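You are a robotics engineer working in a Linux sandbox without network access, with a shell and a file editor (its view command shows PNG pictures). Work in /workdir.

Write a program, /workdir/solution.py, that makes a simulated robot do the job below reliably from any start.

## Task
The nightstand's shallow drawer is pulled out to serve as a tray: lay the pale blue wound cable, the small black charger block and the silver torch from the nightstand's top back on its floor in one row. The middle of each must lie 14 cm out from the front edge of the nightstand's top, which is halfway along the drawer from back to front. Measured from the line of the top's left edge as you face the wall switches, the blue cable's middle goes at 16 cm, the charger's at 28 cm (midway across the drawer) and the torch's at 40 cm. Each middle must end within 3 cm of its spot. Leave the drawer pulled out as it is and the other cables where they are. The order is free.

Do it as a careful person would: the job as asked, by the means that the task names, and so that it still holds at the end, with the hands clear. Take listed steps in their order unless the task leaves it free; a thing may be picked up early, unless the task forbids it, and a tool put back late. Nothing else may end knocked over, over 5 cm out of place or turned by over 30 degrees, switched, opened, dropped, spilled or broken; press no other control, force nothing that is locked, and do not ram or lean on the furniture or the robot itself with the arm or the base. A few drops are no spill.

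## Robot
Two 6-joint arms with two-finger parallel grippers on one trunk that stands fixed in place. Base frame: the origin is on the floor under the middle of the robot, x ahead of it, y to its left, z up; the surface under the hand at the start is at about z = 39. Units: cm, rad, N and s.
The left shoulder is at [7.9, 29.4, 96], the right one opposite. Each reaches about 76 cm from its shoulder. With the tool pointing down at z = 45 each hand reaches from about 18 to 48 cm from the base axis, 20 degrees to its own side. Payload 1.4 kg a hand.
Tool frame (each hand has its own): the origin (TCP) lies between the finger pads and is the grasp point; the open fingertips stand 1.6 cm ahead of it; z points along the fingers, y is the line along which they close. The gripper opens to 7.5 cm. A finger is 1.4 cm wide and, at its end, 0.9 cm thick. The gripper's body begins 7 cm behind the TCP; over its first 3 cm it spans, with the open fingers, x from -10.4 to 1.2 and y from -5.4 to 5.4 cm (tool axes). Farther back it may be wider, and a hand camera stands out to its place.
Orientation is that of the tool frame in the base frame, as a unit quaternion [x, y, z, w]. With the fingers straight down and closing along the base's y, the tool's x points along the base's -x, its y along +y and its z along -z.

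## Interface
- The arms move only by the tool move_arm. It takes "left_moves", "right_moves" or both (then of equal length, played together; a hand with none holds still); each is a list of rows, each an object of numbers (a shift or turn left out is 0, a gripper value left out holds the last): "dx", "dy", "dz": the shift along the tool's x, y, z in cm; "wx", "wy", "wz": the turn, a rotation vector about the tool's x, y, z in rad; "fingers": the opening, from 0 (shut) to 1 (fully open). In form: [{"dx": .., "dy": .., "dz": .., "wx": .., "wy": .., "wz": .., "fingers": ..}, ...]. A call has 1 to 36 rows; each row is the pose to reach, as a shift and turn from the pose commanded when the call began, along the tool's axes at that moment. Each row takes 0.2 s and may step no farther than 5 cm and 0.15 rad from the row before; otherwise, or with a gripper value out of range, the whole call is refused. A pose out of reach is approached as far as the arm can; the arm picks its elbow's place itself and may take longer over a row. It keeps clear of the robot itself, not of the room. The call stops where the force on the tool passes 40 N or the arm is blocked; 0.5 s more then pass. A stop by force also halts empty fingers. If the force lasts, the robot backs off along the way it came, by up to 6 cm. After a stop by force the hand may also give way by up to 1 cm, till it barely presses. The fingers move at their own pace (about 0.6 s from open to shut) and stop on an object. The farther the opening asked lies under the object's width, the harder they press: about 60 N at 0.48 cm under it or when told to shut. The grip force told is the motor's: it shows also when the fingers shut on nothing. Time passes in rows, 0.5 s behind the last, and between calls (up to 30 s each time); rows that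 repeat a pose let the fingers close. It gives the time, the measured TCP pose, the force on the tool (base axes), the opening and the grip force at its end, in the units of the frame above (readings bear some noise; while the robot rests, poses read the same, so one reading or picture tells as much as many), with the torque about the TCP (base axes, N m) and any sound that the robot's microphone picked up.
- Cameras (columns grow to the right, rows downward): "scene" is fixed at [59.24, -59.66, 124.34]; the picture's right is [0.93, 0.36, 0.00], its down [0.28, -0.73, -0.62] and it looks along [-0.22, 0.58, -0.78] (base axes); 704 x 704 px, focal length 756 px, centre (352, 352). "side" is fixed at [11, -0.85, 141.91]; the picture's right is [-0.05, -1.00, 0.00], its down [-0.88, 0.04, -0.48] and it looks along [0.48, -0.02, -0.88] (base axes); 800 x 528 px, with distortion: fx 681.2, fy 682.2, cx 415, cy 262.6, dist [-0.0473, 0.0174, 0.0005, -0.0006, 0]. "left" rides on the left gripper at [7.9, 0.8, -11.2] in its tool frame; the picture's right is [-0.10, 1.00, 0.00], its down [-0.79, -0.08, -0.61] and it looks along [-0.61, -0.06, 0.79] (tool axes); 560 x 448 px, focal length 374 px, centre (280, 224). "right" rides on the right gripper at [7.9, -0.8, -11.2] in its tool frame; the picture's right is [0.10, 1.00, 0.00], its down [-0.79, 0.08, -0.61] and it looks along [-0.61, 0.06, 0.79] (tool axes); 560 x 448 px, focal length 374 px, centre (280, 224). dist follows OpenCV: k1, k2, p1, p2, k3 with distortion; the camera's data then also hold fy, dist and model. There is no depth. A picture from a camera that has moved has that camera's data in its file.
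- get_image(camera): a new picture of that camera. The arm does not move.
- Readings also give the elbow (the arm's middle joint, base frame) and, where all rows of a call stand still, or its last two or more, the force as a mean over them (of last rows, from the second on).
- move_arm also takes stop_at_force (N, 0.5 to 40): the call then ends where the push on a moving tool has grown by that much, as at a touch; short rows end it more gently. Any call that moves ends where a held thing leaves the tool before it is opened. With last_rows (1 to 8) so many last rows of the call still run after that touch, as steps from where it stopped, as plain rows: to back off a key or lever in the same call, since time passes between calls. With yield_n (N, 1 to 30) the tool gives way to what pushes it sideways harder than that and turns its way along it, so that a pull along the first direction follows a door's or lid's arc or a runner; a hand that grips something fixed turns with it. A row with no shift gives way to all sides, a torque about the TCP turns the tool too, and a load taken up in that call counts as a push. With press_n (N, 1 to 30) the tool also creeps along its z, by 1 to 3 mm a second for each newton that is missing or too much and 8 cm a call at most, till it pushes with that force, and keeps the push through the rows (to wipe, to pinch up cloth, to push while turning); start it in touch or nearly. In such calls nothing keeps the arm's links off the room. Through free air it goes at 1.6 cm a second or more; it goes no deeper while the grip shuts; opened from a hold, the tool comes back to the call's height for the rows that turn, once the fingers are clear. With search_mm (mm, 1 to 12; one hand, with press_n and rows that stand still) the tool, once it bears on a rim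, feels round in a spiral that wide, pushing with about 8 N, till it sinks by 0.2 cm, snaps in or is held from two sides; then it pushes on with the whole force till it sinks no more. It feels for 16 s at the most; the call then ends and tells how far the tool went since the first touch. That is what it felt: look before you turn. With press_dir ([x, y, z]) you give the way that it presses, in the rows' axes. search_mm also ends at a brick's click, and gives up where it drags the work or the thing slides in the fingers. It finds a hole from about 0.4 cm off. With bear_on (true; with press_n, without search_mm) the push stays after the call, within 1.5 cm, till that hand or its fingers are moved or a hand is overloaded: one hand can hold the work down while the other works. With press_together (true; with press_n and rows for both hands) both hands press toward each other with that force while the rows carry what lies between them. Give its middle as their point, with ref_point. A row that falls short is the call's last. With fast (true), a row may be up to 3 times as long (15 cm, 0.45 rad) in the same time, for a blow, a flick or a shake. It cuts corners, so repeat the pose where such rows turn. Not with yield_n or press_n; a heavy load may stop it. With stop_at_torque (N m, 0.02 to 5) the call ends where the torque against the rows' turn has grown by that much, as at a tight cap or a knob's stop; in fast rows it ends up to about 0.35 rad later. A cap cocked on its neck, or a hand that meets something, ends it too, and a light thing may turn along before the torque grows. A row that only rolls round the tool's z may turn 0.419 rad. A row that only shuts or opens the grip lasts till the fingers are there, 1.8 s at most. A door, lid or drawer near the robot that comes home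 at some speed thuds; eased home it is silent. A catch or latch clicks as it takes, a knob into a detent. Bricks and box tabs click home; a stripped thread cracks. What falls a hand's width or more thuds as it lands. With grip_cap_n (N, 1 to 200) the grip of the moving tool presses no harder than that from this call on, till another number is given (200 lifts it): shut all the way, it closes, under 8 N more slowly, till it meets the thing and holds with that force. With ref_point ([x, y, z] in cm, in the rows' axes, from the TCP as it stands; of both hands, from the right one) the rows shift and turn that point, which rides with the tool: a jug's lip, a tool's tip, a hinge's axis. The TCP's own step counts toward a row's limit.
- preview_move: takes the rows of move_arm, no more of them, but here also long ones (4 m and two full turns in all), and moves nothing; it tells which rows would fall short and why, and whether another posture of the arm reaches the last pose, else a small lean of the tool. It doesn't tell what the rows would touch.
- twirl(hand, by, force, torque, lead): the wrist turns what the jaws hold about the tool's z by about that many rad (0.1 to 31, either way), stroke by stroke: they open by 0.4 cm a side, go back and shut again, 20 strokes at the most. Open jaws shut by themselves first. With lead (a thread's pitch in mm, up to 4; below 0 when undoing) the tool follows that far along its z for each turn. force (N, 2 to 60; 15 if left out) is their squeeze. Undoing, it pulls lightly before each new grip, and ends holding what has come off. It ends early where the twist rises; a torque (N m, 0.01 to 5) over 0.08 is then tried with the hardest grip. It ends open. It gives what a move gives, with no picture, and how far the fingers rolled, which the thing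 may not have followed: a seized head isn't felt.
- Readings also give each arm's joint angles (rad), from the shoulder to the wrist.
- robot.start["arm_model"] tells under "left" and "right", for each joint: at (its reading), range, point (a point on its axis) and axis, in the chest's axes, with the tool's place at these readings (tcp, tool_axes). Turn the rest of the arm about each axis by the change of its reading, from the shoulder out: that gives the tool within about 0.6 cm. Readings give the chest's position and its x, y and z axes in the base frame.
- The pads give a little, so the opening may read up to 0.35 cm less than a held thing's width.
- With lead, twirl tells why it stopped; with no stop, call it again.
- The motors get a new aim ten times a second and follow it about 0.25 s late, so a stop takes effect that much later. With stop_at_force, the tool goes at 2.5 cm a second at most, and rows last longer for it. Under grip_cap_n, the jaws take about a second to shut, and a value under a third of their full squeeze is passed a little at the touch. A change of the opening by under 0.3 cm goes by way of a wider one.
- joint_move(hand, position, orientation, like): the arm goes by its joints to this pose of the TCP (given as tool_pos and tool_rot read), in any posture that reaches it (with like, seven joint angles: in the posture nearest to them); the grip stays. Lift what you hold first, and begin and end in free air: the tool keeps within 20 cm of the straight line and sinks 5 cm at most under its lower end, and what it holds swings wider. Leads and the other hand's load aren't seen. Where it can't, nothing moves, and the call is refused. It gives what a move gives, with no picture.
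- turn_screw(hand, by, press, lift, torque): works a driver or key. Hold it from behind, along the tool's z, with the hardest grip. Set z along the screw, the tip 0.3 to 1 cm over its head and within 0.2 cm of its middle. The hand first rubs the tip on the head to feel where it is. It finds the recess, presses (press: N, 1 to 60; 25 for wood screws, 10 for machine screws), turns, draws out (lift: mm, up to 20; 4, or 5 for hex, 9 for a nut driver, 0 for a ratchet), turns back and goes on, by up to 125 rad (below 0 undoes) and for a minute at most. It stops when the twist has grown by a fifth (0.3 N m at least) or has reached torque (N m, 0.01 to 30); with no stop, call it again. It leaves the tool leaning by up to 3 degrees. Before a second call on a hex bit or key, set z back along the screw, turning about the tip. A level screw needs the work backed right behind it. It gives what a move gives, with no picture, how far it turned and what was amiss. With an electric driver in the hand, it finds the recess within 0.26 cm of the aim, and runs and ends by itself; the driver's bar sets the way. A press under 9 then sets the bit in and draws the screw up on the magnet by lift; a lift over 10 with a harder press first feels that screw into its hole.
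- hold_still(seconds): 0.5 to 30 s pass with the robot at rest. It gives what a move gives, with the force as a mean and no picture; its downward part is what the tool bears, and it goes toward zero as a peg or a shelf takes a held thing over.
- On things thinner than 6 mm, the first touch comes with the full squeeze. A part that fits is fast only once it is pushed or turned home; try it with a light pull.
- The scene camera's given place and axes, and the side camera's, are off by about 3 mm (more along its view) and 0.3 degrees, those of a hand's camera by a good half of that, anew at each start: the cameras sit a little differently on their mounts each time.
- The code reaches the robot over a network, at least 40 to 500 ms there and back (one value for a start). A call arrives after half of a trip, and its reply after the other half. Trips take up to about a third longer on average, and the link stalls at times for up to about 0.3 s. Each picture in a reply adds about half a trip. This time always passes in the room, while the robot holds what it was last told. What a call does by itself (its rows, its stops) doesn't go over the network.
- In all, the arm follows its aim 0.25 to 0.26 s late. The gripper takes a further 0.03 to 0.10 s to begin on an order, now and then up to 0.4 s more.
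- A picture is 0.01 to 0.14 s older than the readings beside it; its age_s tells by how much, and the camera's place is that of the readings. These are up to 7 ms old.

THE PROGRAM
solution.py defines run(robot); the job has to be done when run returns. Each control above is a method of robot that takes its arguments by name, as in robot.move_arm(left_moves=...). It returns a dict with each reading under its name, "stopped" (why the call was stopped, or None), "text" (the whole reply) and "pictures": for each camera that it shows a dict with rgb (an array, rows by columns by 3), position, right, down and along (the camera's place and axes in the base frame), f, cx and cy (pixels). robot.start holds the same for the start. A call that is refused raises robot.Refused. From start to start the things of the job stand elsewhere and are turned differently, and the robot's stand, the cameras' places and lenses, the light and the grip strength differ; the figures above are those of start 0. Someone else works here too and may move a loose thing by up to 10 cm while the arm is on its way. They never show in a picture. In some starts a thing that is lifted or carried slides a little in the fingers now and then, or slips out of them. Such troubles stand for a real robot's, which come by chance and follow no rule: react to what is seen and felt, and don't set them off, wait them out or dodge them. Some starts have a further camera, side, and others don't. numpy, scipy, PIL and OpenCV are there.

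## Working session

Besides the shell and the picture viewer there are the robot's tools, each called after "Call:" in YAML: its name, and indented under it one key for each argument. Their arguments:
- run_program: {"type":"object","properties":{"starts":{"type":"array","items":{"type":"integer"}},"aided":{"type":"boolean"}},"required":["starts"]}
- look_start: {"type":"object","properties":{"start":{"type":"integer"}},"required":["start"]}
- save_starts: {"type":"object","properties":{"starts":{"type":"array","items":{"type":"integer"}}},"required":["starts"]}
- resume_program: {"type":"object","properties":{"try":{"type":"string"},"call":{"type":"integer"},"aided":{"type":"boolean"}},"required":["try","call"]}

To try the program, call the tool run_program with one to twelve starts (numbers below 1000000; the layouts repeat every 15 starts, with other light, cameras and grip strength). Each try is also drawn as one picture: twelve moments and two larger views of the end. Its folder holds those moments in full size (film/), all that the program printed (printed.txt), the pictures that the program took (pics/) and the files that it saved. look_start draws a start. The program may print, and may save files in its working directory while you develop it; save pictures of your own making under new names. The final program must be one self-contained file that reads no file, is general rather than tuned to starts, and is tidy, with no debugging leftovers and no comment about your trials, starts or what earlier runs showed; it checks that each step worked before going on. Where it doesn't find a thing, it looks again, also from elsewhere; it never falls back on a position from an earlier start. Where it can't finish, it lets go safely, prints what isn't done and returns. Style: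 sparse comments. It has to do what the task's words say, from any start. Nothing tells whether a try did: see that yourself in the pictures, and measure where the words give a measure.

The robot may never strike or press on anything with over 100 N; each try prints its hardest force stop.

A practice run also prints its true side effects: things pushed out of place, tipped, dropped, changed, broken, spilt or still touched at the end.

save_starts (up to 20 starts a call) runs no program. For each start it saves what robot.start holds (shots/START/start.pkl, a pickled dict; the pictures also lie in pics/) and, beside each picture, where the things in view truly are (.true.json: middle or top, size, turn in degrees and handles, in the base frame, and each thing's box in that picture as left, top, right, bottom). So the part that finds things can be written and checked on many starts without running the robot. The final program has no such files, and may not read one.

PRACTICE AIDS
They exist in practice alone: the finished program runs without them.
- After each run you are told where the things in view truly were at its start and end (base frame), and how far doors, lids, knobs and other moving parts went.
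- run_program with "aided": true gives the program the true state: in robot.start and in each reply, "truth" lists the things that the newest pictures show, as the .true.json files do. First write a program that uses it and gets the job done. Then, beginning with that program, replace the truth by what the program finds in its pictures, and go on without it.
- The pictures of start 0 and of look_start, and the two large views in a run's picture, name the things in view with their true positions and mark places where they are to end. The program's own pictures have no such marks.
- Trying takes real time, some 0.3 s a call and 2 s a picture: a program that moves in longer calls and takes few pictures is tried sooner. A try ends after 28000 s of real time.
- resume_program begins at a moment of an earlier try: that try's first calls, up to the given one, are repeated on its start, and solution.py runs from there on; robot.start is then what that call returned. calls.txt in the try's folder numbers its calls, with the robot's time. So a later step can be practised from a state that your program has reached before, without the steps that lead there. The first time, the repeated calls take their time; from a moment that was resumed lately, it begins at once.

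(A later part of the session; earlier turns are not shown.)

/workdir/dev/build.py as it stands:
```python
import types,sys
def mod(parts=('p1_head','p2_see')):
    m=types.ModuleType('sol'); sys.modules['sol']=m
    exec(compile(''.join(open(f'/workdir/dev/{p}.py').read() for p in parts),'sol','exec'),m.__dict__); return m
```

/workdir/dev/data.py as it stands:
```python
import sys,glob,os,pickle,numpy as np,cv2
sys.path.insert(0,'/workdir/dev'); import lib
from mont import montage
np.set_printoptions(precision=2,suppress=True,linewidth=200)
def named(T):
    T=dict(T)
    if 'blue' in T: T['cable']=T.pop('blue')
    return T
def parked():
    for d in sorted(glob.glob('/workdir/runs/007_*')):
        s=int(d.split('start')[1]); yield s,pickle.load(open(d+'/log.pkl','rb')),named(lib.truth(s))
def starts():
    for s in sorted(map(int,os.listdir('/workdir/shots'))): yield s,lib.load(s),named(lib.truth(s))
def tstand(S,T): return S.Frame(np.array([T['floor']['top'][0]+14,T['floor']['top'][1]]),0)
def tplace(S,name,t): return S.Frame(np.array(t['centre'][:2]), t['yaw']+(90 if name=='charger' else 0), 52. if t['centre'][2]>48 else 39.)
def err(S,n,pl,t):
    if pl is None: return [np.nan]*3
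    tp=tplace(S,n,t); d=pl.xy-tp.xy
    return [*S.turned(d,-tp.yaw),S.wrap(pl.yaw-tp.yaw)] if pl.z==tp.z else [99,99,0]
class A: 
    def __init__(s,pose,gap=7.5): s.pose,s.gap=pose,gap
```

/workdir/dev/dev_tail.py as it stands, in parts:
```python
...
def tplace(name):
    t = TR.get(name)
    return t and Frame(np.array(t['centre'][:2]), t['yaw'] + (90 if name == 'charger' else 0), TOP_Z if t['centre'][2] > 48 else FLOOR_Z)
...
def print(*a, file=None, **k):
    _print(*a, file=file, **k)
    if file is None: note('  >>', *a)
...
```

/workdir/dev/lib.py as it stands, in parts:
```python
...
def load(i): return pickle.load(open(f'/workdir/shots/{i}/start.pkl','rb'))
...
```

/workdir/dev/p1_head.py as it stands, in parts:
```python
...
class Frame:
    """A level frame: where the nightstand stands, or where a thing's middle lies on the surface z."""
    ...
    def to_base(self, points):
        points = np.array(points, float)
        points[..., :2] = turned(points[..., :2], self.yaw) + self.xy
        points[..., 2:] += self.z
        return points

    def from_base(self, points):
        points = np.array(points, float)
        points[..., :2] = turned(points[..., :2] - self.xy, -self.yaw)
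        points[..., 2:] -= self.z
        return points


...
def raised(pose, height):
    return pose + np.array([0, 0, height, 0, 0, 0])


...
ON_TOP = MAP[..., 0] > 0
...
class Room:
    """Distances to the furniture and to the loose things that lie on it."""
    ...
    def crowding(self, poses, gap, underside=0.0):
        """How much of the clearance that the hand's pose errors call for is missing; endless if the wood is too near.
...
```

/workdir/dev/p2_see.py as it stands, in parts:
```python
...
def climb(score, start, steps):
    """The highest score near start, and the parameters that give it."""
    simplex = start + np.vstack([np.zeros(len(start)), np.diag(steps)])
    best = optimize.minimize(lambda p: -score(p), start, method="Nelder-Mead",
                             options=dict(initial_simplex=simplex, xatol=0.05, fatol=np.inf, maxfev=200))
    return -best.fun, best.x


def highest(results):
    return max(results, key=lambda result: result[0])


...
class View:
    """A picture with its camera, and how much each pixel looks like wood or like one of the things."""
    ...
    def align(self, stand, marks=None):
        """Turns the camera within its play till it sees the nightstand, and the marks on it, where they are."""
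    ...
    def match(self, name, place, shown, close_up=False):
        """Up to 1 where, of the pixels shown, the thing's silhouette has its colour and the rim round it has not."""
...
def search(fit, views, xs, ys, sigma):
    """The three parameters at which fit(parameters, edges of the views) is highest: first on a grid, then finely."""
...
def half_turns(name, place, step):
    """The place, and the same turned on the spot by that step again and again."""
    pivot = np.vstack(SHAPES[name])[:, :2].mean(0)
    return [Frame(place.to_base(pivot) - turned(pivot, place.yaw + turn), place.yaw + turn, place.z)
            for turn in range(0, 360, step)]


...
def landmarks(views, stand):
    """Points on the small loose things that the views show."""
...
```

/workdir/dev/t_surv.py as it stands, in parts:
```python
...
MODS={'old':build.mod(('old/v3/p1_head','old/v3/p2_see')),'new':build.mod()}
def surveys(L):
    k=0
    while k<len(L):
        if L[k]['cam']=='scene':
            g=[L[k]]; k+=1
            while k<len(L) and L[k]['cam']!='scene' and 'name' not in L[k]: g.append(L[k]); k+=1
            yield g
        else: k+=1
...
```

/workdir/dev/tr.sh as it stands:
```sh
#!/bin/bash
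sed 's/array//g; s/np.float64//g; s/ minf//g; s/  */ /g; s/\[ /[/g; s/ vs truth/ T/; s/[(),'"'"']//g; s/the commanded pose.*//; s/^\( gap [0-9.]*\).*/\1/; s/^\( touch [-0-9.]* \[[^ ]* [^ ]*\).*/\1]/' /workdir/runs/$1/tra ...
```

Call:
run_program:
  starts: [61200,61203,61210]
  aided: true

```text
start 61200: the program ran to its end; ended at 539 s after 323 calls; force stops 0; side effects: none; picture: runs/049_start61200/film.png
truly, at the start (base frame, cm): charger middle [51.7, 2.0, 53.1], turned -90.0 degrees; nightstand drawer top [33.0, -5.0, 39.0], turned -90.0 degrees; torch middle [64.0, -24.7, 54.2], turned 0.0 degrees; wound cable middle [53.5, 9.7, 52.9], turned -86.0 degrees; wound cable middle [55.4, -12.1, 53.4], turned -139.0 degrees; small plug middle [56.8, -4.6, 52.3], turned 123.0 degrees; wound cable middle [41.8, -22.9, 40.1], turned -90.0 degrees; wide plug middle [68.3, -18.2, 52.4], turned -171.0 degrees; nightstand drawer middle [35.0, -5.0, 41.9], slid to 30.0 (shut 0.0, open 30.0); handset middle [31.4, -62.7, 60.6], turned -90.0 degrees; telephone line middle [61.9, -52.9, 54.4]; nightstand drawer ring middle [15.8, -5.0, 43.5], turned to 0.0 degrees (shut 0.0, open 100.0)
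truly, at the end (base frame, cm): charger middle [32.6, -6.6, 40.1], turned 178.0 degrees; nightstand drawer top [33.0, -5.0, 39.0], turned -90.0 degrees; torch middle [32.7, -16.9, 41.2], turned 33.0 degrees; wound cable middle [32.5, 7.5, 39.9], turned -82.0 degrees; handset cord middle [7.2, -68.3, 55.9]; star key middle [27.3, -68.4, 58.5], slid to -0.0 (shut 0.0, open 0.2); zero key middle [27.3, -70.6, 58.5], slid to -0.0 (shut 0.0, open 0.2); hash key middle [27.3, -72.8, 58.5], slid to -0.0 (shut 0.0, open 0.2); handset middle [31.4, -62.7, 60.6], turned -90.0 degrees; seven key middle [29.7, -68.4, 58.5], slid to -0.0 (shut 0.0, open 0.2); eight key middle [29.7, -70.6, 58.5], slid to -0.0 (shut 0.0, open 0.2); nine key middle [29.7, -72.8, 58.5], slid to -0.0 (shut 0.0, open 0.2); four key middle [32.1, -68.4, 58.5], slid to -0.0 (shut 0.0, open 0.2); five key middle [32.1, -70.6, 58.5], slid to -0.0 (shut 0.0, open 0.2); telephone middle [31.5, -67.5, 57.1], turned -90.0 degrees; six key middle [32.1, -72.8, 58.5], slid to -0.0 (shut 0.0, open 0.2)
truly, parts that move: nightstand drawer slides from 0 (shut) to 300 (open) mm: 300 at the start, 299.6 to 300 on the way, 299.6 at the end; nightstand drawer ring turns from 0 (shut) to 100 (open) degrees: 0 at the start, 0 to 0 on the way, 0 at the end; star key slides from 0 (shut) to 2 (open) mm: -0 at the start, -0 to -0 on the way, -0 at the end; zero key slides from 0 (shut) to 2 (open) mm: -0 at the start, -0 to -0 on the way, -0 at the end; hash key slides from 0 (shut) to 2 (open) mm: -0 at the start, -0 to -0 on the way, -0 at the end; seven key slides from 0 (shut) to 2 (open) mm: -0 at the start, -0 to -0 on the way, -0 at the end; eight key slides from 0 (shut) to 2 (open) mm: -0 at the start, -0 to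 -0 on the way, -0 at the end; nine key slides from 0 (shut) to 2 (open) mm: -0 at the start, -0 to -0 on the way, -0 at the end
Done: the torch lies 0.3 cm from its spot.
Done: the cable lies 0.6 cm from its spot.
Done: the charger lies 0.3 cm from its spot.

start 61203: the program ran to its end; ended at 597 s after 331 calls; force stops 0; side effects: none; picture: runs/049_start61203/film.png
truly, at the start (base frame, cm): charger middle [51.7, 7.0, 53.1], turned -90.0 degrees; nightstand drawer top [33.0, 0.0, 39.0], turned -90.0 degrees; torch middle [69.7, -25.2, 54.2], turned 0.0 degrees; wound cable middle [50.9, 16.3, 52.9], turned 28.0 degrees; wound cable middle [55.4, -7.1, 53.4], turned -139.0 degrees; small plug middle [56.8, 0.4, 52.3], turned 123.0 degrees; nightstand drawer middle [35.0, 0.0, 41.9], slid to 30.0 (shut 0.0, open 30.0); wound cable middle [41.8, -17.9, 40.1], turned -90.0 degrees; wide plug middle [68.3, -13.2, 52.4], turned -171.0 degrees
truly, at the end (base frame, cm): charger middle [32.6, 0.6, 40.1], turned 178.0 degrees; nightstand drawer top [33.0, 0.0, 39.0], turned -90.0 degrees; torch middle [33.1, -10.8, 41.2], turned 22.0 degrees; wound cable middle [32.3, 12.5, 39.9], turned -72.0 degrees; handset cord middle [7.2, -63.3, 55.9]; star key middle [27.3, -63.4, 58.5], slid to -0.0 (shut 0.0, open 0.2); zero key middle [27.3, -65.6, 58.5], slid to -0.0 (shut 0.0, open 0.2); hash key middle [27.3, -67.8, 58.5], slid to -0.0 (shut 0.0, open 0.2); seven key middle [29.7, -63.4, 58.5], slid to -0.0 (shut 0.0, open 0.2); handset middle [31.4, -57.7, 60.6], turned -90.0 degrees; eight key middle [29.7, -65.6, 58.5], slid to -0.0 (shut 0.0, open 0.2); nine key middle [29.7, -67.8, 58.5], slid to -0.0 (shut 0.0, open 0.2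); four key middle [32.1, -63.4, 58.5], slid to -0.0 (shut 0.0, open 0.2); five key middle [32.1, -65.6, 58.5], slid to -0.0 (shut 0.0, open 0.2); six key middle [32.1, -67.8, 58.5], slid to -0.0 (shut 0.0, open 0.2); telephone middle [31.5, -62.5, 57.1], turned -90.0 degrees
truly, parts that move: nightstand drawer slides from 0 (shut) to 300 (open) mm: 300 at the start, 299.8 to 300 on the way, 299.9 at the end; star key slides from 0 (shut) to 2 (open) mm: -0 at the start, -0 to -0 on the way, -0 at the end; zero key slides from 0 (shut) to 2 (open) mm: -0 at the start, -0 to -0 on the way, -0 at the end; hash key slides from 0 (shut) to 2 (open) mm: -0 at the start, -0 to -0 on the way, -0 at the end; seven key slides from 0 (shut) to 2 (open) mm: -0 at the start, -0 to -0 on the way, -0 at the end; eight key slides from 0 (shut) to 2 (open) mm: -0 at the start, -0 to -0 on the way, -0 at the end; nine key slides from 0 (shut) to 2 (open) mm: -0 at the start, -0 to -0 on the way, -0 at the end; four key slides from 0 (shut) to 2 (open) mm: -0 at the start, -0 to -0 on the way, -0 at the end
Done: the torch lies 0.7 cm from its spot.
Done: the cable lies 0.6 cm from its spot.
Done: the charger lies 0.5 cm from its spot.

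start 61210: the program ran to its end; ended at 544 s after 324 calls; force stops 0; side effects: none; picture: runs/049_start61210/film.png
truly, at the start (base frame, cm): charger middle [56.7, 7.0, 53.1], turned -90.0 degrees; nightstand drawer top [38.0, 0.1, 39.0], turned -90.0 degrees; torch middle [69.7, -26.1, 54.2], turned 0.0 degrees; wound cable middle [57.4, 19.6, 52.9], turned -10.0 degrees; wound cable middle [60.4, -7.1, 53.4], turned -139.0 degrees; small plug middle [61.8, 0.4, 52.3], turned 123.0 degrees; wound cable middle [46.8, -17.9, 40.1], turned -90.0 degrees; nightstand drawer middle [40.0, 0.1, 41.9], slid to 30.0 (shut 0.0, open 30.0); wide plug middle [73.3, -13.2, 52.4], turned -171.0 degrees; handset middle [36.4, -57.7, 60.6], turned -90.0 degrees
truly, at the end (base frame, cm): charger middle [38.4, 0.0, 40.1], turned -126.0 degrees; nightstand drawer top [38.0, 0.1, 39.0], turned -90.0 degrees; torch middle [38.5, -11.2, 41.2], turned 23.0 degrees; wound cable middle [37.9, 11.7, 39.9], turned -8.0 degrees; handset cord middle [12.2, -63.3, 55.9]; star key middle [32.3, -63.4, 58.5], slid to -0.0 (shut 0.0, open 0.2); zero key middle [32.3, -65.6, 58.5], slid to -0.0 (shut 0.0, open 0.2); hash key middle [32.3, -67.8, 58.5], slid to -0.0 (shut 0.0, open 0.2); seven key middle [34.7, -63.4, 58.5], slid to -0.0 (shut 0.0, open 0.2); eight key middle [34.7, -65.6, 58.5], slid to -0.0 (shut 0.0, open 0.2); handset middle [36.4, -57.7, 60.6], turned -90.0 degrees; nine key middle [34.7, -67.8, 58.5], slid to -0.0 (shut 0.0, open 0.2); four key middle [37.1, -63.4, 58.5], slid to -0.0 (shut 0.0, open 0.2); five key middle [37.1, -65.6, 58.5], slid to -0.0 (shut 0.0, open 0.2); six key middle [37.1, -67.8, 58.5], slid to -0.0 (shut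 0.0, open 0.2)
truly, parts that move: nightstand drawer slides from 0 (shut) to 300 (open) mm: 300 at the start, 300 to 300 on the way, 300 at the end; star key slides from 0 (shut) to 2 (open) mm: -0 at the start, -0 to -0 on the way, -0 at the end; zero key slides from 0 (shut) to 2 (open) mm: -0 at the start, -0 to -0 on the way, -0 at the end; hash key slides from 0 (shut) to 2 (open) mm: -0 at the start, -0 to -0 on the way, -0 at the end; seven key slides from 0 (shut) to 2 (open) mm: -0 at the start, -0 to -0 on the way, -0 at the end; eight key slides from 0 (shut) to 2 (open) mm: -0 at the start, -0 to -0 on the way, -0 at the end; nine key slides from 0 (shut) to 2 (open) mm: -0 at the start, -0 to -0 on the way, -0 at the end; four key slides from 0 (shut) to 2 (open) mm: -0 at the start, -0 to -0 on the way, -0 at the end
Done: the torch lies 0.4 cm from its spot.
Done: the cable lies 0.5 cm from its spot.
Done: the charger lies 0.8 cm from its spot.
```

```bash
cd /workdir/dev; for r in 61200 61203 61210; do echo == $r; ./tr.sh 049_start$r | grep -A3 -B1 " 0.0 \[" | grep -v survey | cut -c1-230; done
```

```text
== 61200
 AT {cable: [6.7 15.2 52.9] -86.0 charger: [5.  7.5 53.1] -90.0 torch: [-7.8 -7.4 41.2] 42.0}
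 plan torch r [36.8 -15.  44.2 60.  8.  -8. ] 0.0 [31.8 -18.4 44.2 60. ] 33 carry 0.01 z 50; #7 sight [1.3 -0.3] -1 -0.7 T [0.8 -0.4] -1; carry 0.01 z 47; touch -0.38 [0.1 0.1]; carry 0.01 z 44; carry 0.01 z 44;
 DRAG done True [3.3 2.1 1.1 1.1 5.4 -3.7] carry 0.01 z 63;
 AT {cable: [6.7 15.2 52.9] -86.0 charger: [5.  7.5 53.1] -90.0 torch: [-9.4 -8.6 41.2] 42.0}
--
 AT {cable: [-7.2 9.2 39.9] -85.0 charger: [5.  7.5 53.1] -90.0 torch: [-14.  -11.5 41.2] 33.0}
 plan cable l [40.3 2.8 42.8 -90.  8.  16. ] 0.0 [35.1 5.7 42.8 -90. ] 32
 plan charger l [50.1 1.6 54.  -0.3 24.  0. ] 6.8 [37.7 -3.9 41.  -70.3] 3 #18 sight [0.5 -0.4] -1 0.2 T [0.5 -0.8] -1; #19 sight [0.4 -0. ] 1 -0.2 T [0.8 -0.8] 0; touch 0.19 [0.1 -0.1]; gap 3.47; carry 3.47 z 57; carry 3.47 z 60;
 AT {cable: [-7.2 9.2 39.9] -85.0 charger: [-8.  1.6 40.1] -160.0 torch: [-14.  -11.5 41.2] 33.0}
 plan cable l [40.4 2.8 42.8 -90.  8.  16. ] 0.0 [35.1 5.7 42.8 -90. ] 32
 plan charger r [38.6 -3.2 43.  90.  8.  -8. ] 0.0 [33.3 -6.  43.  90. ] 31 carry 0.0 z 49; #22 sight [0.7 -0.3] 9 -0.5 T [2.  0.3] 178; carry 0.0 z 46; touch 0.09 [0. -0.1]; carry 0.0 z 43; carry 0.0 z 43;
 DRAG done True [2.4 1.6 1.1 0.7 2.3 -4. ] carry 0.0 z 63;
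 AT {cable: [-7.2 9.2 39.9] -85.0 charger: [-12.5 -1.4 40.1] -160.0 torch: [-14.  -11.5 41.2] 33.0}
 plan cable l [40.3 2.8 42.8 -90.  8.  16. ] 0.0 [35.1 5.7 42.8 -90. ] 32
 plan charger r [33.9 -7.  40.9 107.  0.  0. ] 6.8 [32.7 -6.6 40.9 87. ] 1 #25 sight [0.9 -0.2] 2 -0.6 T [2.  0.1] 179; #26 sight [0.3 0.1] 0 -0.7 T [2.3 0.2] 180; touch -0.2 [0.1 0.2]; gap 3.48; carry 3.47 z 43; carry 3.47 z 47; 
 AT {cable: [-7.2 9.2 39.9] -85.0 charger: [-14.1 -1.2 40.1] 178.0 torch: [-14.  -11.5 41.2] 33.0}
 plan cable l [40.3 2.8 42.8 -90.  8.  16. ] 0.0 [35.1 5.7 42.8 -90. ] 32 carry 0.0 z 49; #29 sight [0.4 0.4] 2 0.2 T [1.3 0.1] -2; carry 0.0 z 46; touch 0.09 [-0. 0.1]; carry 0.0 z 43; carry 0.0 z 43;
 DRAG done True [1.7 -1. 0.8 -0.5 1.6 3. ] carry 0.0 z 63;
 AT {cable: [-13.5 13.5 39.9] -90.0 charger: [-14.1 -1.2 40.1] 178.0 torch: [-14.  -11.5 41.2] 33.0}
== 61203
 AT {cable: [3.7 15.5 52.9] 28.0 charger: [4.5 6.2 53.1] -90.0 torch: [-7.7 -9.2 41.2] 32.0}
 plan torch r [37.  -9.5 44.2 75.  0.  0. ] 0.0 [31.6 -12.2 44.2 75. ] 33 carry 0.0 z 51; #7 sight [1.4 -0. ] 2 0.0 T [1.4 0.5] 2; carry 0.0 z 47; touch -0.27 [-0. -0.1]; carry 0.0 z 44; carry 0.0 z 44;
 DRAG done True [2.6 1.6 1. 0.5 3. -3.3] carry 0.0 z 63;
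 AT {cable: [3.7 15.5 52.9] 28.0 charger: [4.5 6.2 53.1] -90.0 torch: [-10.8 -11.1 41.2] 33.0}
--
 AT {cable: [-7.7 11.2 39.9] -88.0 charger: [4.5 6.2 53.1] -90.0 torch: [-13.9 -11.7 41.2] 22.0}
 plan cable l [41.  12.6 42.9 -105.  0.  8. ] 0.0 [35.  12.9 42.9 -105. ] 32
 plan charger l [50.5 7.6 54.  1.1 16.  0. ] 6.8 [39.6 4.3 41.  -88.9] 2 #18 sight [-0.5 -1. ] 0 -0.1 T [-0.3 -0.4] 1; #19 sight [0.2 0. ] 0 -0.2 T [-0.1 -0.4] 1; touch -0.11 [0.3 -0.1]; gap 3.47; carry 3.47 z 56; carry 3.47 z 60;
 AT {cable: [-7.7 11.2 39.9] -88.0 charger: [-7.6 1.4 40.1] -179.0 torch: [-13.9 -11.7 41.2] 22.0}
 plan cable l [41.  12.5 42.9 -105.  0.  8. ] 0.0 [35.  12.9 42.9 -105. ] 32
 plan charger l [40.1 4.1 43.  -90.  8.  8. ] 0.0 [34.4 2.3 43.  -90. ] 32 carry 0.03 z 49; #22 sight [1.5 -0.4] 3 -0.9 T [0.9 -0.3] 0; carry 0.03 z 46; touch 0.02 [0.1 -0.1]; carry 0.03 z 43; carry 0.03 z 43;
 DRAG done True [2.3 -0.6 1.1 -0.5 0.3 3.9] carry 0.03 z 63;
 AT {cable: [-7.7 11.2 39.9] -88.0 charger: [-12.5 0.3 40.1] -179.0 torch: [-13.9 -11.7 41.2] 22.0}
 plan cable l [41.  12.5 42.9 -105.  0.  8. ] 0.0 [35.  12.9 42.9 -105. ] 32
 plan charger l [34.8 3.2 40.9 -92.5 8.  0. ] 6.8 [33.2 2.2 40.9 -92.5] 1 #25 sight [1.6 -0.7] 4 -0.6 T [0.9 -0.6] 0; #26 sight [0.1 -0.1] 0 -0.6 T [1.  -0.7] 1; touch -0.19 [0.1 -0.3]; gap 3.45; carry 3.45 z 44; touch -0.11 [0.1 
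 AT {cable: [-7.7 11.2 39.9] -88.0 charger: [-14.5 -0.3 40.1] 178.0 torch: [-13.9 -11.7 41.2] 22.0}
 plan cable l [41.1 12.5 42.9 -105.  0.  8. ] 0.0 [35.1 12.9 42.9 -105. ] 32 carry 0.01 z 49; #29 sight [0.7 -0.4] 4 -0.3 T [0.3 -0.4] 0; carry 0.01 z 46; touch -0.59 [0.2 -0.1]; carry 0.01 z 42; carry 0.01 z 42;
 DRAG done True [2.8 -1. 1.1 -0.1 -1. 4.9] carry 0.01 z 63;
 AT {cable: [-12.7 12.  39.9] -89.0 charger: [-14.5 -0.3 40.1] 178.0 torch: [-13.9 -11.7 41.2] 22.0}
== 61210
 AT {cable: [5.3 18.8 52.9] -10.0 charger: [4.7 6.2 53.1] -90.0 torch: [-9.8 -9.1 41.2] 38.0}
 plan torch r [40.2 -9.1 44.2 30.  8.  -8. ] 0.0 [35.5 -12.8 44.2 30. ] 33 carry 0.05 z 50; #7 sight [1.5 0.3] 2 -0.5 T [1.9 0.8] 3; carry 0.05 z 47; touch -0.03 [-0.1 0.]; carry 0.05 z 44; carry 0.05 z 44;
 DRAG done True [2.4 2. 1.1 -0.1 4.6 0.6] carry 0.05 z 63;
 AT {cable: [5.3 18.8 52.9] -10.0 charger: [4.7 6.2 53.1] -90.0 torch: [-12.1 -10.9 41.2] 38.0}
--
 AT {cable: [-9.1 10.7 39.9] -16.0 charger: [4.7 6.2 53.1] -90.0 torch: [-13.3 -12.1 41.2] 23.0}
 plan cable l [41.9 13.7 42.8 -60.  8.  8. ] 0.0 [35.9 14.4 42.8 -60. ] 32
 plan charger l [55.3 7.9 54.  0.2 28.  0. ] 6.8 [43.3 2.9 41.  0.2] 3 #18 sight [0.1 -0.5] 0 -0.7 T [0.3 0.4] 0; #19 sight [0.1 -0.1] 0 -0.7 T [0.4 0.3] 0; touch -0.69 [0.2 -0.]; gap 3.51; carry 3.51 z 56; carry 3.49 z 60; carry 
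 AT {cable: [-9.1 10.7 39.9] -16.0 charger: [-7.3 1.3 40.1] -93.0 torch: [-13.3 -12.1 41.2] 23.0}
 plan cable l [41.9 13.8 42.8 -60.  8.  8. ] 0.0 [35.9 14.4 42.8 -60. ] 32
 plan charger l [44.4 3.9 42.9 -60.  24.  8. ] 0.0 [38.7 2.  42.9 -60. ] 32 carry 0.0 z 49; #22 sight [1.  -0.3] 2 -1.3 T [0.3 0.4] 0; carry 0.0 z 46; touch -0.3 [0.2 -0.2]; carry 0.0 z 43; carry 0.0 z 43;
 DRAG done True [2.3 -1. 1.2 -1.1 3.7 2.7] carry 0.0 z 62;
 AT {cable: [-9.1 10.7 39.9] -16.0 charger: [-12.5 0.1 40.1] -93.0 torch: [-13.3 -12.1 41.2] 23.0}
 plan cable l [41.9 13.7 42.8 -60.  8.  8. ] 0.0 [35.9 14.4 42.8 -60. ] 32
 plan charger l [38.3 2.2 41.3 -4.4 12.  -4. ] 6.8 [36.8 1.8 41.3 -34.4] 5 #25 sight [0.4 -0.5] 5 -0.9 T [0.5 0.6] 3; #26 sight [0.2 -0.3] -1 -1.0 T [0.7 0.3] 3; touch -0.1 [-0.4 0.3]; gap 3.49; carry 3.49 z 44; carry 3.49 z 47; t
 AT {cable: [-9.1 10.7 39.9] -16.0 charger: [-13.6 -1.  40.1] -126.0 torch: [-13.4 -12.1 41.2] 23.0}
 plan cable l [41.9 13.8 42.8 -60.  8.  8. ] 0.0 [36.  14.4 42.8 -60. ] 32 carry 0.0 z 49; #29 sight [-0.2 -0.7] 0 -0.3 T [-0.8 -0.1] 2; carry 0.0 z 46; touch -0.53 [0.2 -0.1]; carry 0.0 z 42; carry 0.0 z 42;
 DRAG done True [3.2 -0.7 1. -1. 2.9 4.7] carry 0.0 z 63;
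 AT {cable: [-14.  11.8 39.9] -8.0 charger: [-13.6 -1.  40.1] -126.0 torch: [-13.4 -12.1 41.2] 23.0}
```

```bash
cd /workdir/dev; grep -B3 -A1 "passed its limit" /workdir/runs/046_start61210/trace.txt | cut -c1-250; cat > t_crowd.py <<'EOF'
from tplan import *
import re,glob
np.set_printoptions(suppress=True,precision=2)
rows=[]
for f in sorted(glob.glob('/workdir/runs/04[4-9]*/trace.txt')):
    L=open(f).read().split('\n'); st=None; plans={}
    for k,l in enumerate(L):
        m=re.search(r"D \[([-\d.]+), ([-\d.]+), 39",l)
        if m: st=S.Frame(np.array([float(m[1])+14,float(m[2])]),0.); plans={}
        m=re.match(r"  plan (\w+) \('(\w)', array\(\[(.*?)\]\), (?:np.float64\()?([\d.]+).*, (\d+)\)$",l)
        if m:
            p=np.array([float(x) for x in m[3].split(',')]); g=float(m[4])
            if p[2]<50 and g>0:
                room=S.Room(st,np.zeros(S.ON_TOP.shape,bool)); room.to_clutter[:]=99
                stop=any('passed its limit' in x for x in L[k:k+6])
                rows.append((room.crowding(p[None],g)[0],room.crowding(S.raised(p,S.HOVER)[None],7.5)[0],m[1],int(m[5]),stop,f.split('/')[-2],st.from_base(p[:2]),p[3:]))
for r in sorted(rows,key=lambda r:-max(r[:2]))[:25]: print(*[round(x,2) if isinstance(x,float) else x for x in r])
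print(len(rows), sorted(r[3] for r in rows))
EOF
python t_crowd.py; python tplan.py
```

```text
  gap 6.82 [-0.5  0.6 -0.5  0.2 -0.9  0. ]
#34 survey torch [ 38.1 -11.1]25 m0.2 e0.6/0 cable [49.3 13.2]86 m11.3 e1.0/-177 charg [37.9  1.3]-48 m0.4 e1.0/1 D [38.0, 0.1, 39.0]
  plan cable ('l', array([  48.9,   13.8,   41.6, -139. ,  -16. ,    8. ]), 7.5, array([  37.8,   13.7,   41.6, -109. ]), 49)
  >> The left arm was stopped: stopped in row 7 (left hand): the force on the tool passed its limit at 40 N (the readings are from after the stop); the commanded pose is now the measured one
#36 survey torch None cable [49.6 12.9]92 m11.6 e0.6/-171 charg [37.4  1.3]-62 m0.7 e0.9/-13 D [38.0, 0.1, 39.0]
inf inf cable 49 True 046_start61210 [-3.1 13.7] [-139.  -16.    8.]
inf inf charger 21 True 048_start61204 [ -5.1 -21. ] [90.6  0.  -8. ]
inf inf charger 20 True 048_start61204 [ -5.  -20.9] [100.  -4.  -8.]
0.94 0.0 cable 20 False 048_start61208 [-7.5 16.1] [-83.9   8.    0. ]
0.43 0.08 charger 8 False 048_start61208 [-13.5  18.8] [-35.8  -4.    4. ]
0.32 0.0 cable 12 False 048_start61204 [-19.6  15.8] [ 0.5 -4.  -4. ]
0.3 0.0 cable 13 False 048_start61208 [-8.2 16.4] [-84.1   4.    0. ]
0.23 0.0 torch 22 False 046_start82506 [-7.6 -5.3] [43.1 36.  -7. ]
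0.22 0.0 cable 12 False 048_start61204 [-19.6  15.8] [-0.1 -4.  -4. ]
0.08 0.0 cable 12 False 048_start61208 [-7.2 16.1] [-92.   0.   0.]
0.04 0.0 torch 4 False 049_start61203 [-12.9 -11.4] [32.4  4.   0. ]
0.0 0.0 charger 25 False 048_start61200 [-5.5  3.6] [-4.5 48.   4. ]
0.0 0.0 torch 6 False 045_start82507 [-14.6  -6.6] [60.7  8.   0. ]
0.0 0.0 torch 12 False 045_start82509 [-13.7  -7.3] [54.5 16.   0. ]
0.0 0.0 torch 15 False 046_start50022 [-15.4  -5.3] [61.7 20.   0. ]
0.0 0.0 torch 5 False 046_start50022 [-18.4 -10.1] [56.  4.  0.]
0.0 0.0 torch 8 False 046_start61210 [-13.4  -5.4] [53.6 12.   0. ]
0.0 0.0 torch 3 False 046_start61210 [-17.8 -10.7] [39.1  0.   0. ]
0.0 0.0 torch 15 False 046_start61212 [-16.   -5.8] [62.1 16.   0. ]
0.0 0.0 torch 3 False 046_start61212 [-18.9 -11.9] [57.7  4.   0. ]
0.0 0.0 torch 8 False 046_start61214 [-16.   -9.2] [48.4 12.   0. ]
0.0 0.0 torch 4 False 046_start82506 [-13.9  -6.6] [61.5  4.   0. ]
0.0 0.0 torch 5 False 047_start61200 [-11.6  -1.8] [72.2  4.   0. ]
0.0 0.0 torch 1 False 047_start61203 [-10.3  -9.9] [-6.5 20.   0. ]
0.0 0.0 torch 3 False 047_start61204 [-12.7 -17.3] [29.6  4.  -7. ]
53 [0, 0, 1, 1, 1, 1, 1, 3, 3, 3, 3, 3, 3, 3, 3, 3, 3, 4, 4, 4, 4, 4, 4, 5, 5, 5, 5, 5, 6, 7, 7, 7, 7, 8, 8, 8, 12, 12, 12, 12, 12, 13, 14, 15, 15, 15, 20, 20, 21, 22, 25, 31, 49]
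0 [47. -5.] tor r h0 t28 l0 sq0 g6.6 c2+9 m3.0 y50 off[1. 6.] | tor r h50 t0 l0 sq0 g6.6 c0+4 m3.4 y30 | cha r h10 t36 l0 sq10 g7.3 c5+1 m2.4 y60 | cab l h-77 t16 l4 sq9 g7.5 c1+2 m3.7 y-37
1 [47.  0.] tor r h0 t28 l0 sq0 g6.6 c2+9 m3.2 y50 off[1. 6.] | tor r h50 t0 l0 sq0 g6.6 c0+4 m3.0 y30 | cha l h0 t16 l0 sq0 g6.8 c1+0 m2.8 y-40 | cab l h13 t4 l4 sq0 g7.4 c0+0 m3.3 y13
2 [47.   5.1] tor r h0 t36 l0 sq0 g6.6 c3+9 m2.4 y60 off[0. 8.] | tor r h60 t8 l0 sq0 g6.6 c0+5 m3.3 y30 | cha l h0 t12 l0 sq0 g6.8 c0+0 m3.2 y-40 | cab l h45 t4 l-4 sq0 g7.4 c0+1 m3.7 y-165
3 [47.  0.] tor r h0 t44 l7 sq0 g6.6 c7+10 m1.4 y50 off[1. 8.] | tor r h50 t4 l0 sq0 g6.6 c0+4 m3.5 y30 | cha l h0 t16 l0 sq0 g6.8 c1+0 m2.8 y-40 | cab l h28 t8 l4 sq0 g7.4 c0+0 m3.6 y8
4 [52.  0.] tor r h0 t36 l0 sq0 g6.6 c3+9 m2.5 y60 off[0. 8.] | tor r h60 t8 l0 sq0 g6.6 c0+5 m3.1 y30 | cha l h0 t28 l0 sq0 g6.8 c2+1 m2.5 y-50 | cab l h-50 t20 l0 sq27 g7.5 c10+0 m3.3 y140
5 [47.  5.] tor r h0 t36 l0 sq0 g6.6 c3+9 m2.4 y60 off[0. 8.] | tor r h60 t8 l0 sq0 g6.6 c0+5 m3.3 y30 | cha l h0 t24 l0 sq0 g6.0 c3+1 m3.4 y-50 | cab l h-78 t4 l4 sq0 g7.4 c1+0 m3.8 y-68
6 [52. -5.] tor r h0 t40 l0 sq0 g6.6 c4+9 m2.1 y60 off[0. 8.] | tor r h60 t4 l0 sq0 g6.6 c0+4 m3.2 y30 | cha l h0 t36 l0 sq0 g6.8 c3+1 m1.5 y-60 | cab l h-14 t28 l-4 sq0 g7.4 c2+2 m2.5 y-134
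7 [52.  0.] tor r h0 t40 l0 sq0 g6.6 c4+9 m2.1 y60 off[0. 8.] | tor r h60 t8 l0 sq0 g6.6 c0+5 m3.1 y30 | cha l h0 t28 l0 sq0 g6.0 c3+1 m2.5 y-50 | cab l h-43 t28 l-4 sq9 g7.5 c2+2 m3.3 y-133
8 [47.  5.] tor r h0 t36 l0 sq0 g6.6 c3+9 m2.4 y60 off[0. 8.] | tor r h60 t8 l0 sq0 g6.6 c0+5 m3.3 y30 | cha l h0 t12 l0 sq0 g6.8 c0+0 m3.2 y-40 | cab l h-55 t12 l-4 sq0 g7.4 c1+0 m4.0 y135
9 [52.  5.] tor r h0 t32 l0 sq0 g6.6 c3+9 m2.5 y60 off[0. 8.] | tor r h60 t16 l0 sq0 g6.6 c2+10 m2.9 y40 | cha l h0 t24 l0 sq0 g6.8 c1+1 m3.0 y-50 | cab l h-50 t28 l-4 sq0 g7.4 c2+2 m3.6 y-130
10 [52.  0.] tor r h0 t44 l7 sq0 g6.6 c7+9 m1.7 y50 off[1. 8.] | tor r h50 t8 l0 sq0 g6.6 c0+5 m3.1 y30 | cha l h0 t28 l0 sq0 g6.8 c2+1 m2.5 y-50 | cab l h-10 t20 l4 sq0 g7.4 c1+1 m2.9 y50
11 [47. -5.] tor r h0 t20 l0 sq0 g6.6 c2+8 m3.6 y50 off[0. 4.] | tor r h50 t0 l0 sq0 g6.6 c0+4 m3.4 y30 | cha r h0 t32 l0 sq0 g6.8 c3+1 m2.9 y60 | cab l h-130 t-4 l4 sq-9 g7.5 c2+1 m1.9 y-90
12 [52.  5.] tor r h0 t44 l0 sq0 g6.6 c5+9 m1.4 y60 off[-1.  8.] | tor r h60 t16 l0 sq0 g6.6 c2+10 m2.9 y40 | cha l h0 t24 l0 sq0 g6.8 c1+1 m3.0 y-50 | cab l h49 t40 l4 sq-36 g7.5 c11+1 m2.6 y49
13 [52. -5.] tor r h0 t44 l0 sq0 g6.6 c5+9 m1.6 y60 off[0. 8.] | tor r h60 t4 l0 sq0 g6.6 c0+4 m3.2 y30 | cha l h0 t36 l0 sq0 g6.8 c3+1 m1.5 y-60 | cab l h0 t16 l-4 sq0 g7.4 c1+0 m2.9 y150
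14 [57.  0.] tor r h0 t40 l0 sq0 g6.6 c4+9 m1.8 y60 off[0. 8.] | tor r h60 t20 l-7 sq0 g6.6 c6+7 m2.8 y40 | cha l h0 t40 l0 sq0 g6.0 c6+2 m1.2 y-60 | cab l h-65 t24 l8 sq18 g7.5 c9+5 m0.6 y45
```

```bash
cd /workdir/dev; cat > t_false.py <<'EOF'
from t_surv import *
S=MODS['new']; np.set_printoptions(precision=2,suppress=True,linewidth=200)
def one(f):
    L=pickle.load(open(f,'rb')); out=[]; n=0
    for k,g in enumerate(surveys(L)):
        T=g[-1]['truth']
        if 'floor' not in T or (len(g)<6 and k>0) or n>2: continue
        n+=1
        st=tstand(S,T)
        fx=[S.View(e['pic']).align(st) for e in g if e['cam'] not in S.HANDS]; marks=S.landmarks(fx,st)
        V=fx+[S.View(e['pic'],A(e['poses'][e['cam']],e['gaps'][e['cam']])).align(st,marks) for e in g if e['cam'] in S.HANDS]
        def fit(start):
            m=lambda pl:[v.match('charger',pl,v.shows[pl.z]) for v in V]
            R=[]
            for s in S.half_turns('charger',start,90):
                sc,p=S.climb(lambda p: sum(m(S.Frame(p[:2],10*p[2],s.z))),np.r_[s.xy,s.yaw/10],[.6,.6,1.]); R.append((sc,np.array(m(S.Frame(p[:2],10*p[2],s.z)))))
            return S.highest(R)[1]
        out.append(f"{f.split('/')[-2]} {k} false {fit(S.Frame(st.to_base([-5.1,-19.8]),90,39.))} true {fit(tplace(S,'charger',T['charger']))} {st.from_base(T['charger']['centre'])}")
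    return out
if __name__=='__main__':
    fs=sorted(sum([glob.glob(f'/workdir/runs/{p}*/log.pkl') for p in sys.argv[1:]],[]))
    with Pool(2) as P:
        for o in P.map(one,fs,1): print(*o,sep='\n')
EOF
python t_false.py 048 047 041
```

```text
041_start50015 0 false [0.   0.49] true [0.83 0.82] [ 4.7  7.  53.1]
041_start50017 0 false [0.   0.48] true [0.77 0.85] [ 4.7  6.9 53.1]
041_start50020 0 false [0.23 0.52] true [0.7  0.77] [ 4.7  7.  53.1]
041_start50020 5 false [0.23 0.47 0.39 0.31 0.55 0.58] true [0.42 0.63 0.77 0.   0.85 0.  ] [-13.7   0.4  40.1]
047_start50023 0 false [0.27 0.49] true [0.85 0.76] [ 4.7  7.  53.1]
047_start50023 2 false [0.28 0.51 0.32 0.01 0.45 0.  ] true [0.82 0.77 0.77 0.75 0.   0.72] [ 4.7  7.  53.1]
047_start50023 4 false [0.28 0.51 0.31 0.   0.46 0.  ] true [0.72 0.75 0.78 0.82 0.   0.77] [ 5.7  6.2 53.1]
047_start61200 0 false [0.   0.46] true [0.87 0.86] [ 4.7  7.  53.1]
047_start61201 0 false [0.04 0.54] true [0.85 0.95] [ 4.7  7.  53.1]
047_start61201 3 false [0.32 0.25 0.22 0.29 0.31 0.  ] true [0.82 0.87 0.77 0.78 0.   0.86] [ 4.7  7.  53.1]
047_start61201 4 false [0.32 0.28 0.23 0.24 0.34 0.  ] true [0.82 0.92 0.77 0.76 0.   0.87] [ 4.7  7.  53.1]
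047_start61203 0 false [0.36 0.47] true [0.76 0.84] [ 4.7  7.  53.1]
047_start61204 0 false [0.22 0.45] true [0.88 0.77] [ 4.7  7.  53.1]
047_start61204 3 false [0.27 0.43 0.61 0.56 0.51 0.24] true [0.8  0.78 0.76 0.7  0.   0.72] [ 4.7  7.  53.1]
047_start61208 0 false [0.39 0.6 ] true [0.88 0.91] [ 4.7  7.  53.1]
048_start61200 0 false [0.   0.46] true [0.87 0.86] [ 4.7  7.  53.1]
048_start61201 0 false [0.04 0.53] true [0.84 0.95] [ 4.7  7.  53.1]
048_start61201 3 false [0.04 0.53 0.37 0.33 0.52 0.  ] true [0.82 0.89 0.78 0.72 0.   0.9 ] [ 4.7  7.  53.1]
048_start61201 9 false [0.03 0.54 0.39 0.38 0.56 0.  ] true [0.   0.51 0.71 0.63 0.81 0.71] [ 0.9  5.2 40.1]
048_start61203 0 false [0.34 0.47] true [0.77 0.85] [ 4.7  7.  53.1]
048_start61203 5 false [0.34 0.44 0.34 0.   0.56 0.  ] true [0.07 0.   0.39 0.45 0.47 0.59] [ 0.5 -5.7 40.8]
048_start61203 6 false [0.35 0.44 0.32 0.   0.49 0.  ] true [0.06 0.   0.39 0.46 0.46 0.53] [ 0.5 -5.7 40.8]
048_start61204 0 false [0.25 0.45] true [0.86 0.76] [ 4.7  7.  53.1]
048_start61204 7 false [0.24 0.5  0.38 0.37 0.49 0.51] true [0.   0.   0.51 0.45 0.33 0.49] [ 1.4  0.3 40.8]
048_start61204 8 false [0.23 0.49 0.42 0.37 0.47 0.55] true [0.   0.   0.55 0.48 0.3  0.52] [ 1.4  0.3 40.8]
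048_start61208 0 false [0.38 0.6 ] true [0.87 0.91] [ 4.7  7.  53.1]
048_start61210 0 false [0.23 0.44] true [0.41 0.88] [ 4.7  6.9 53.1]
048_start61210 8 false [0.22 0.45 0.36 0.26 0.5  0.5 ] true [0.03 0.51 0.67 0.45 0.62 0.75] [-2.1  4.7 40.1]
```

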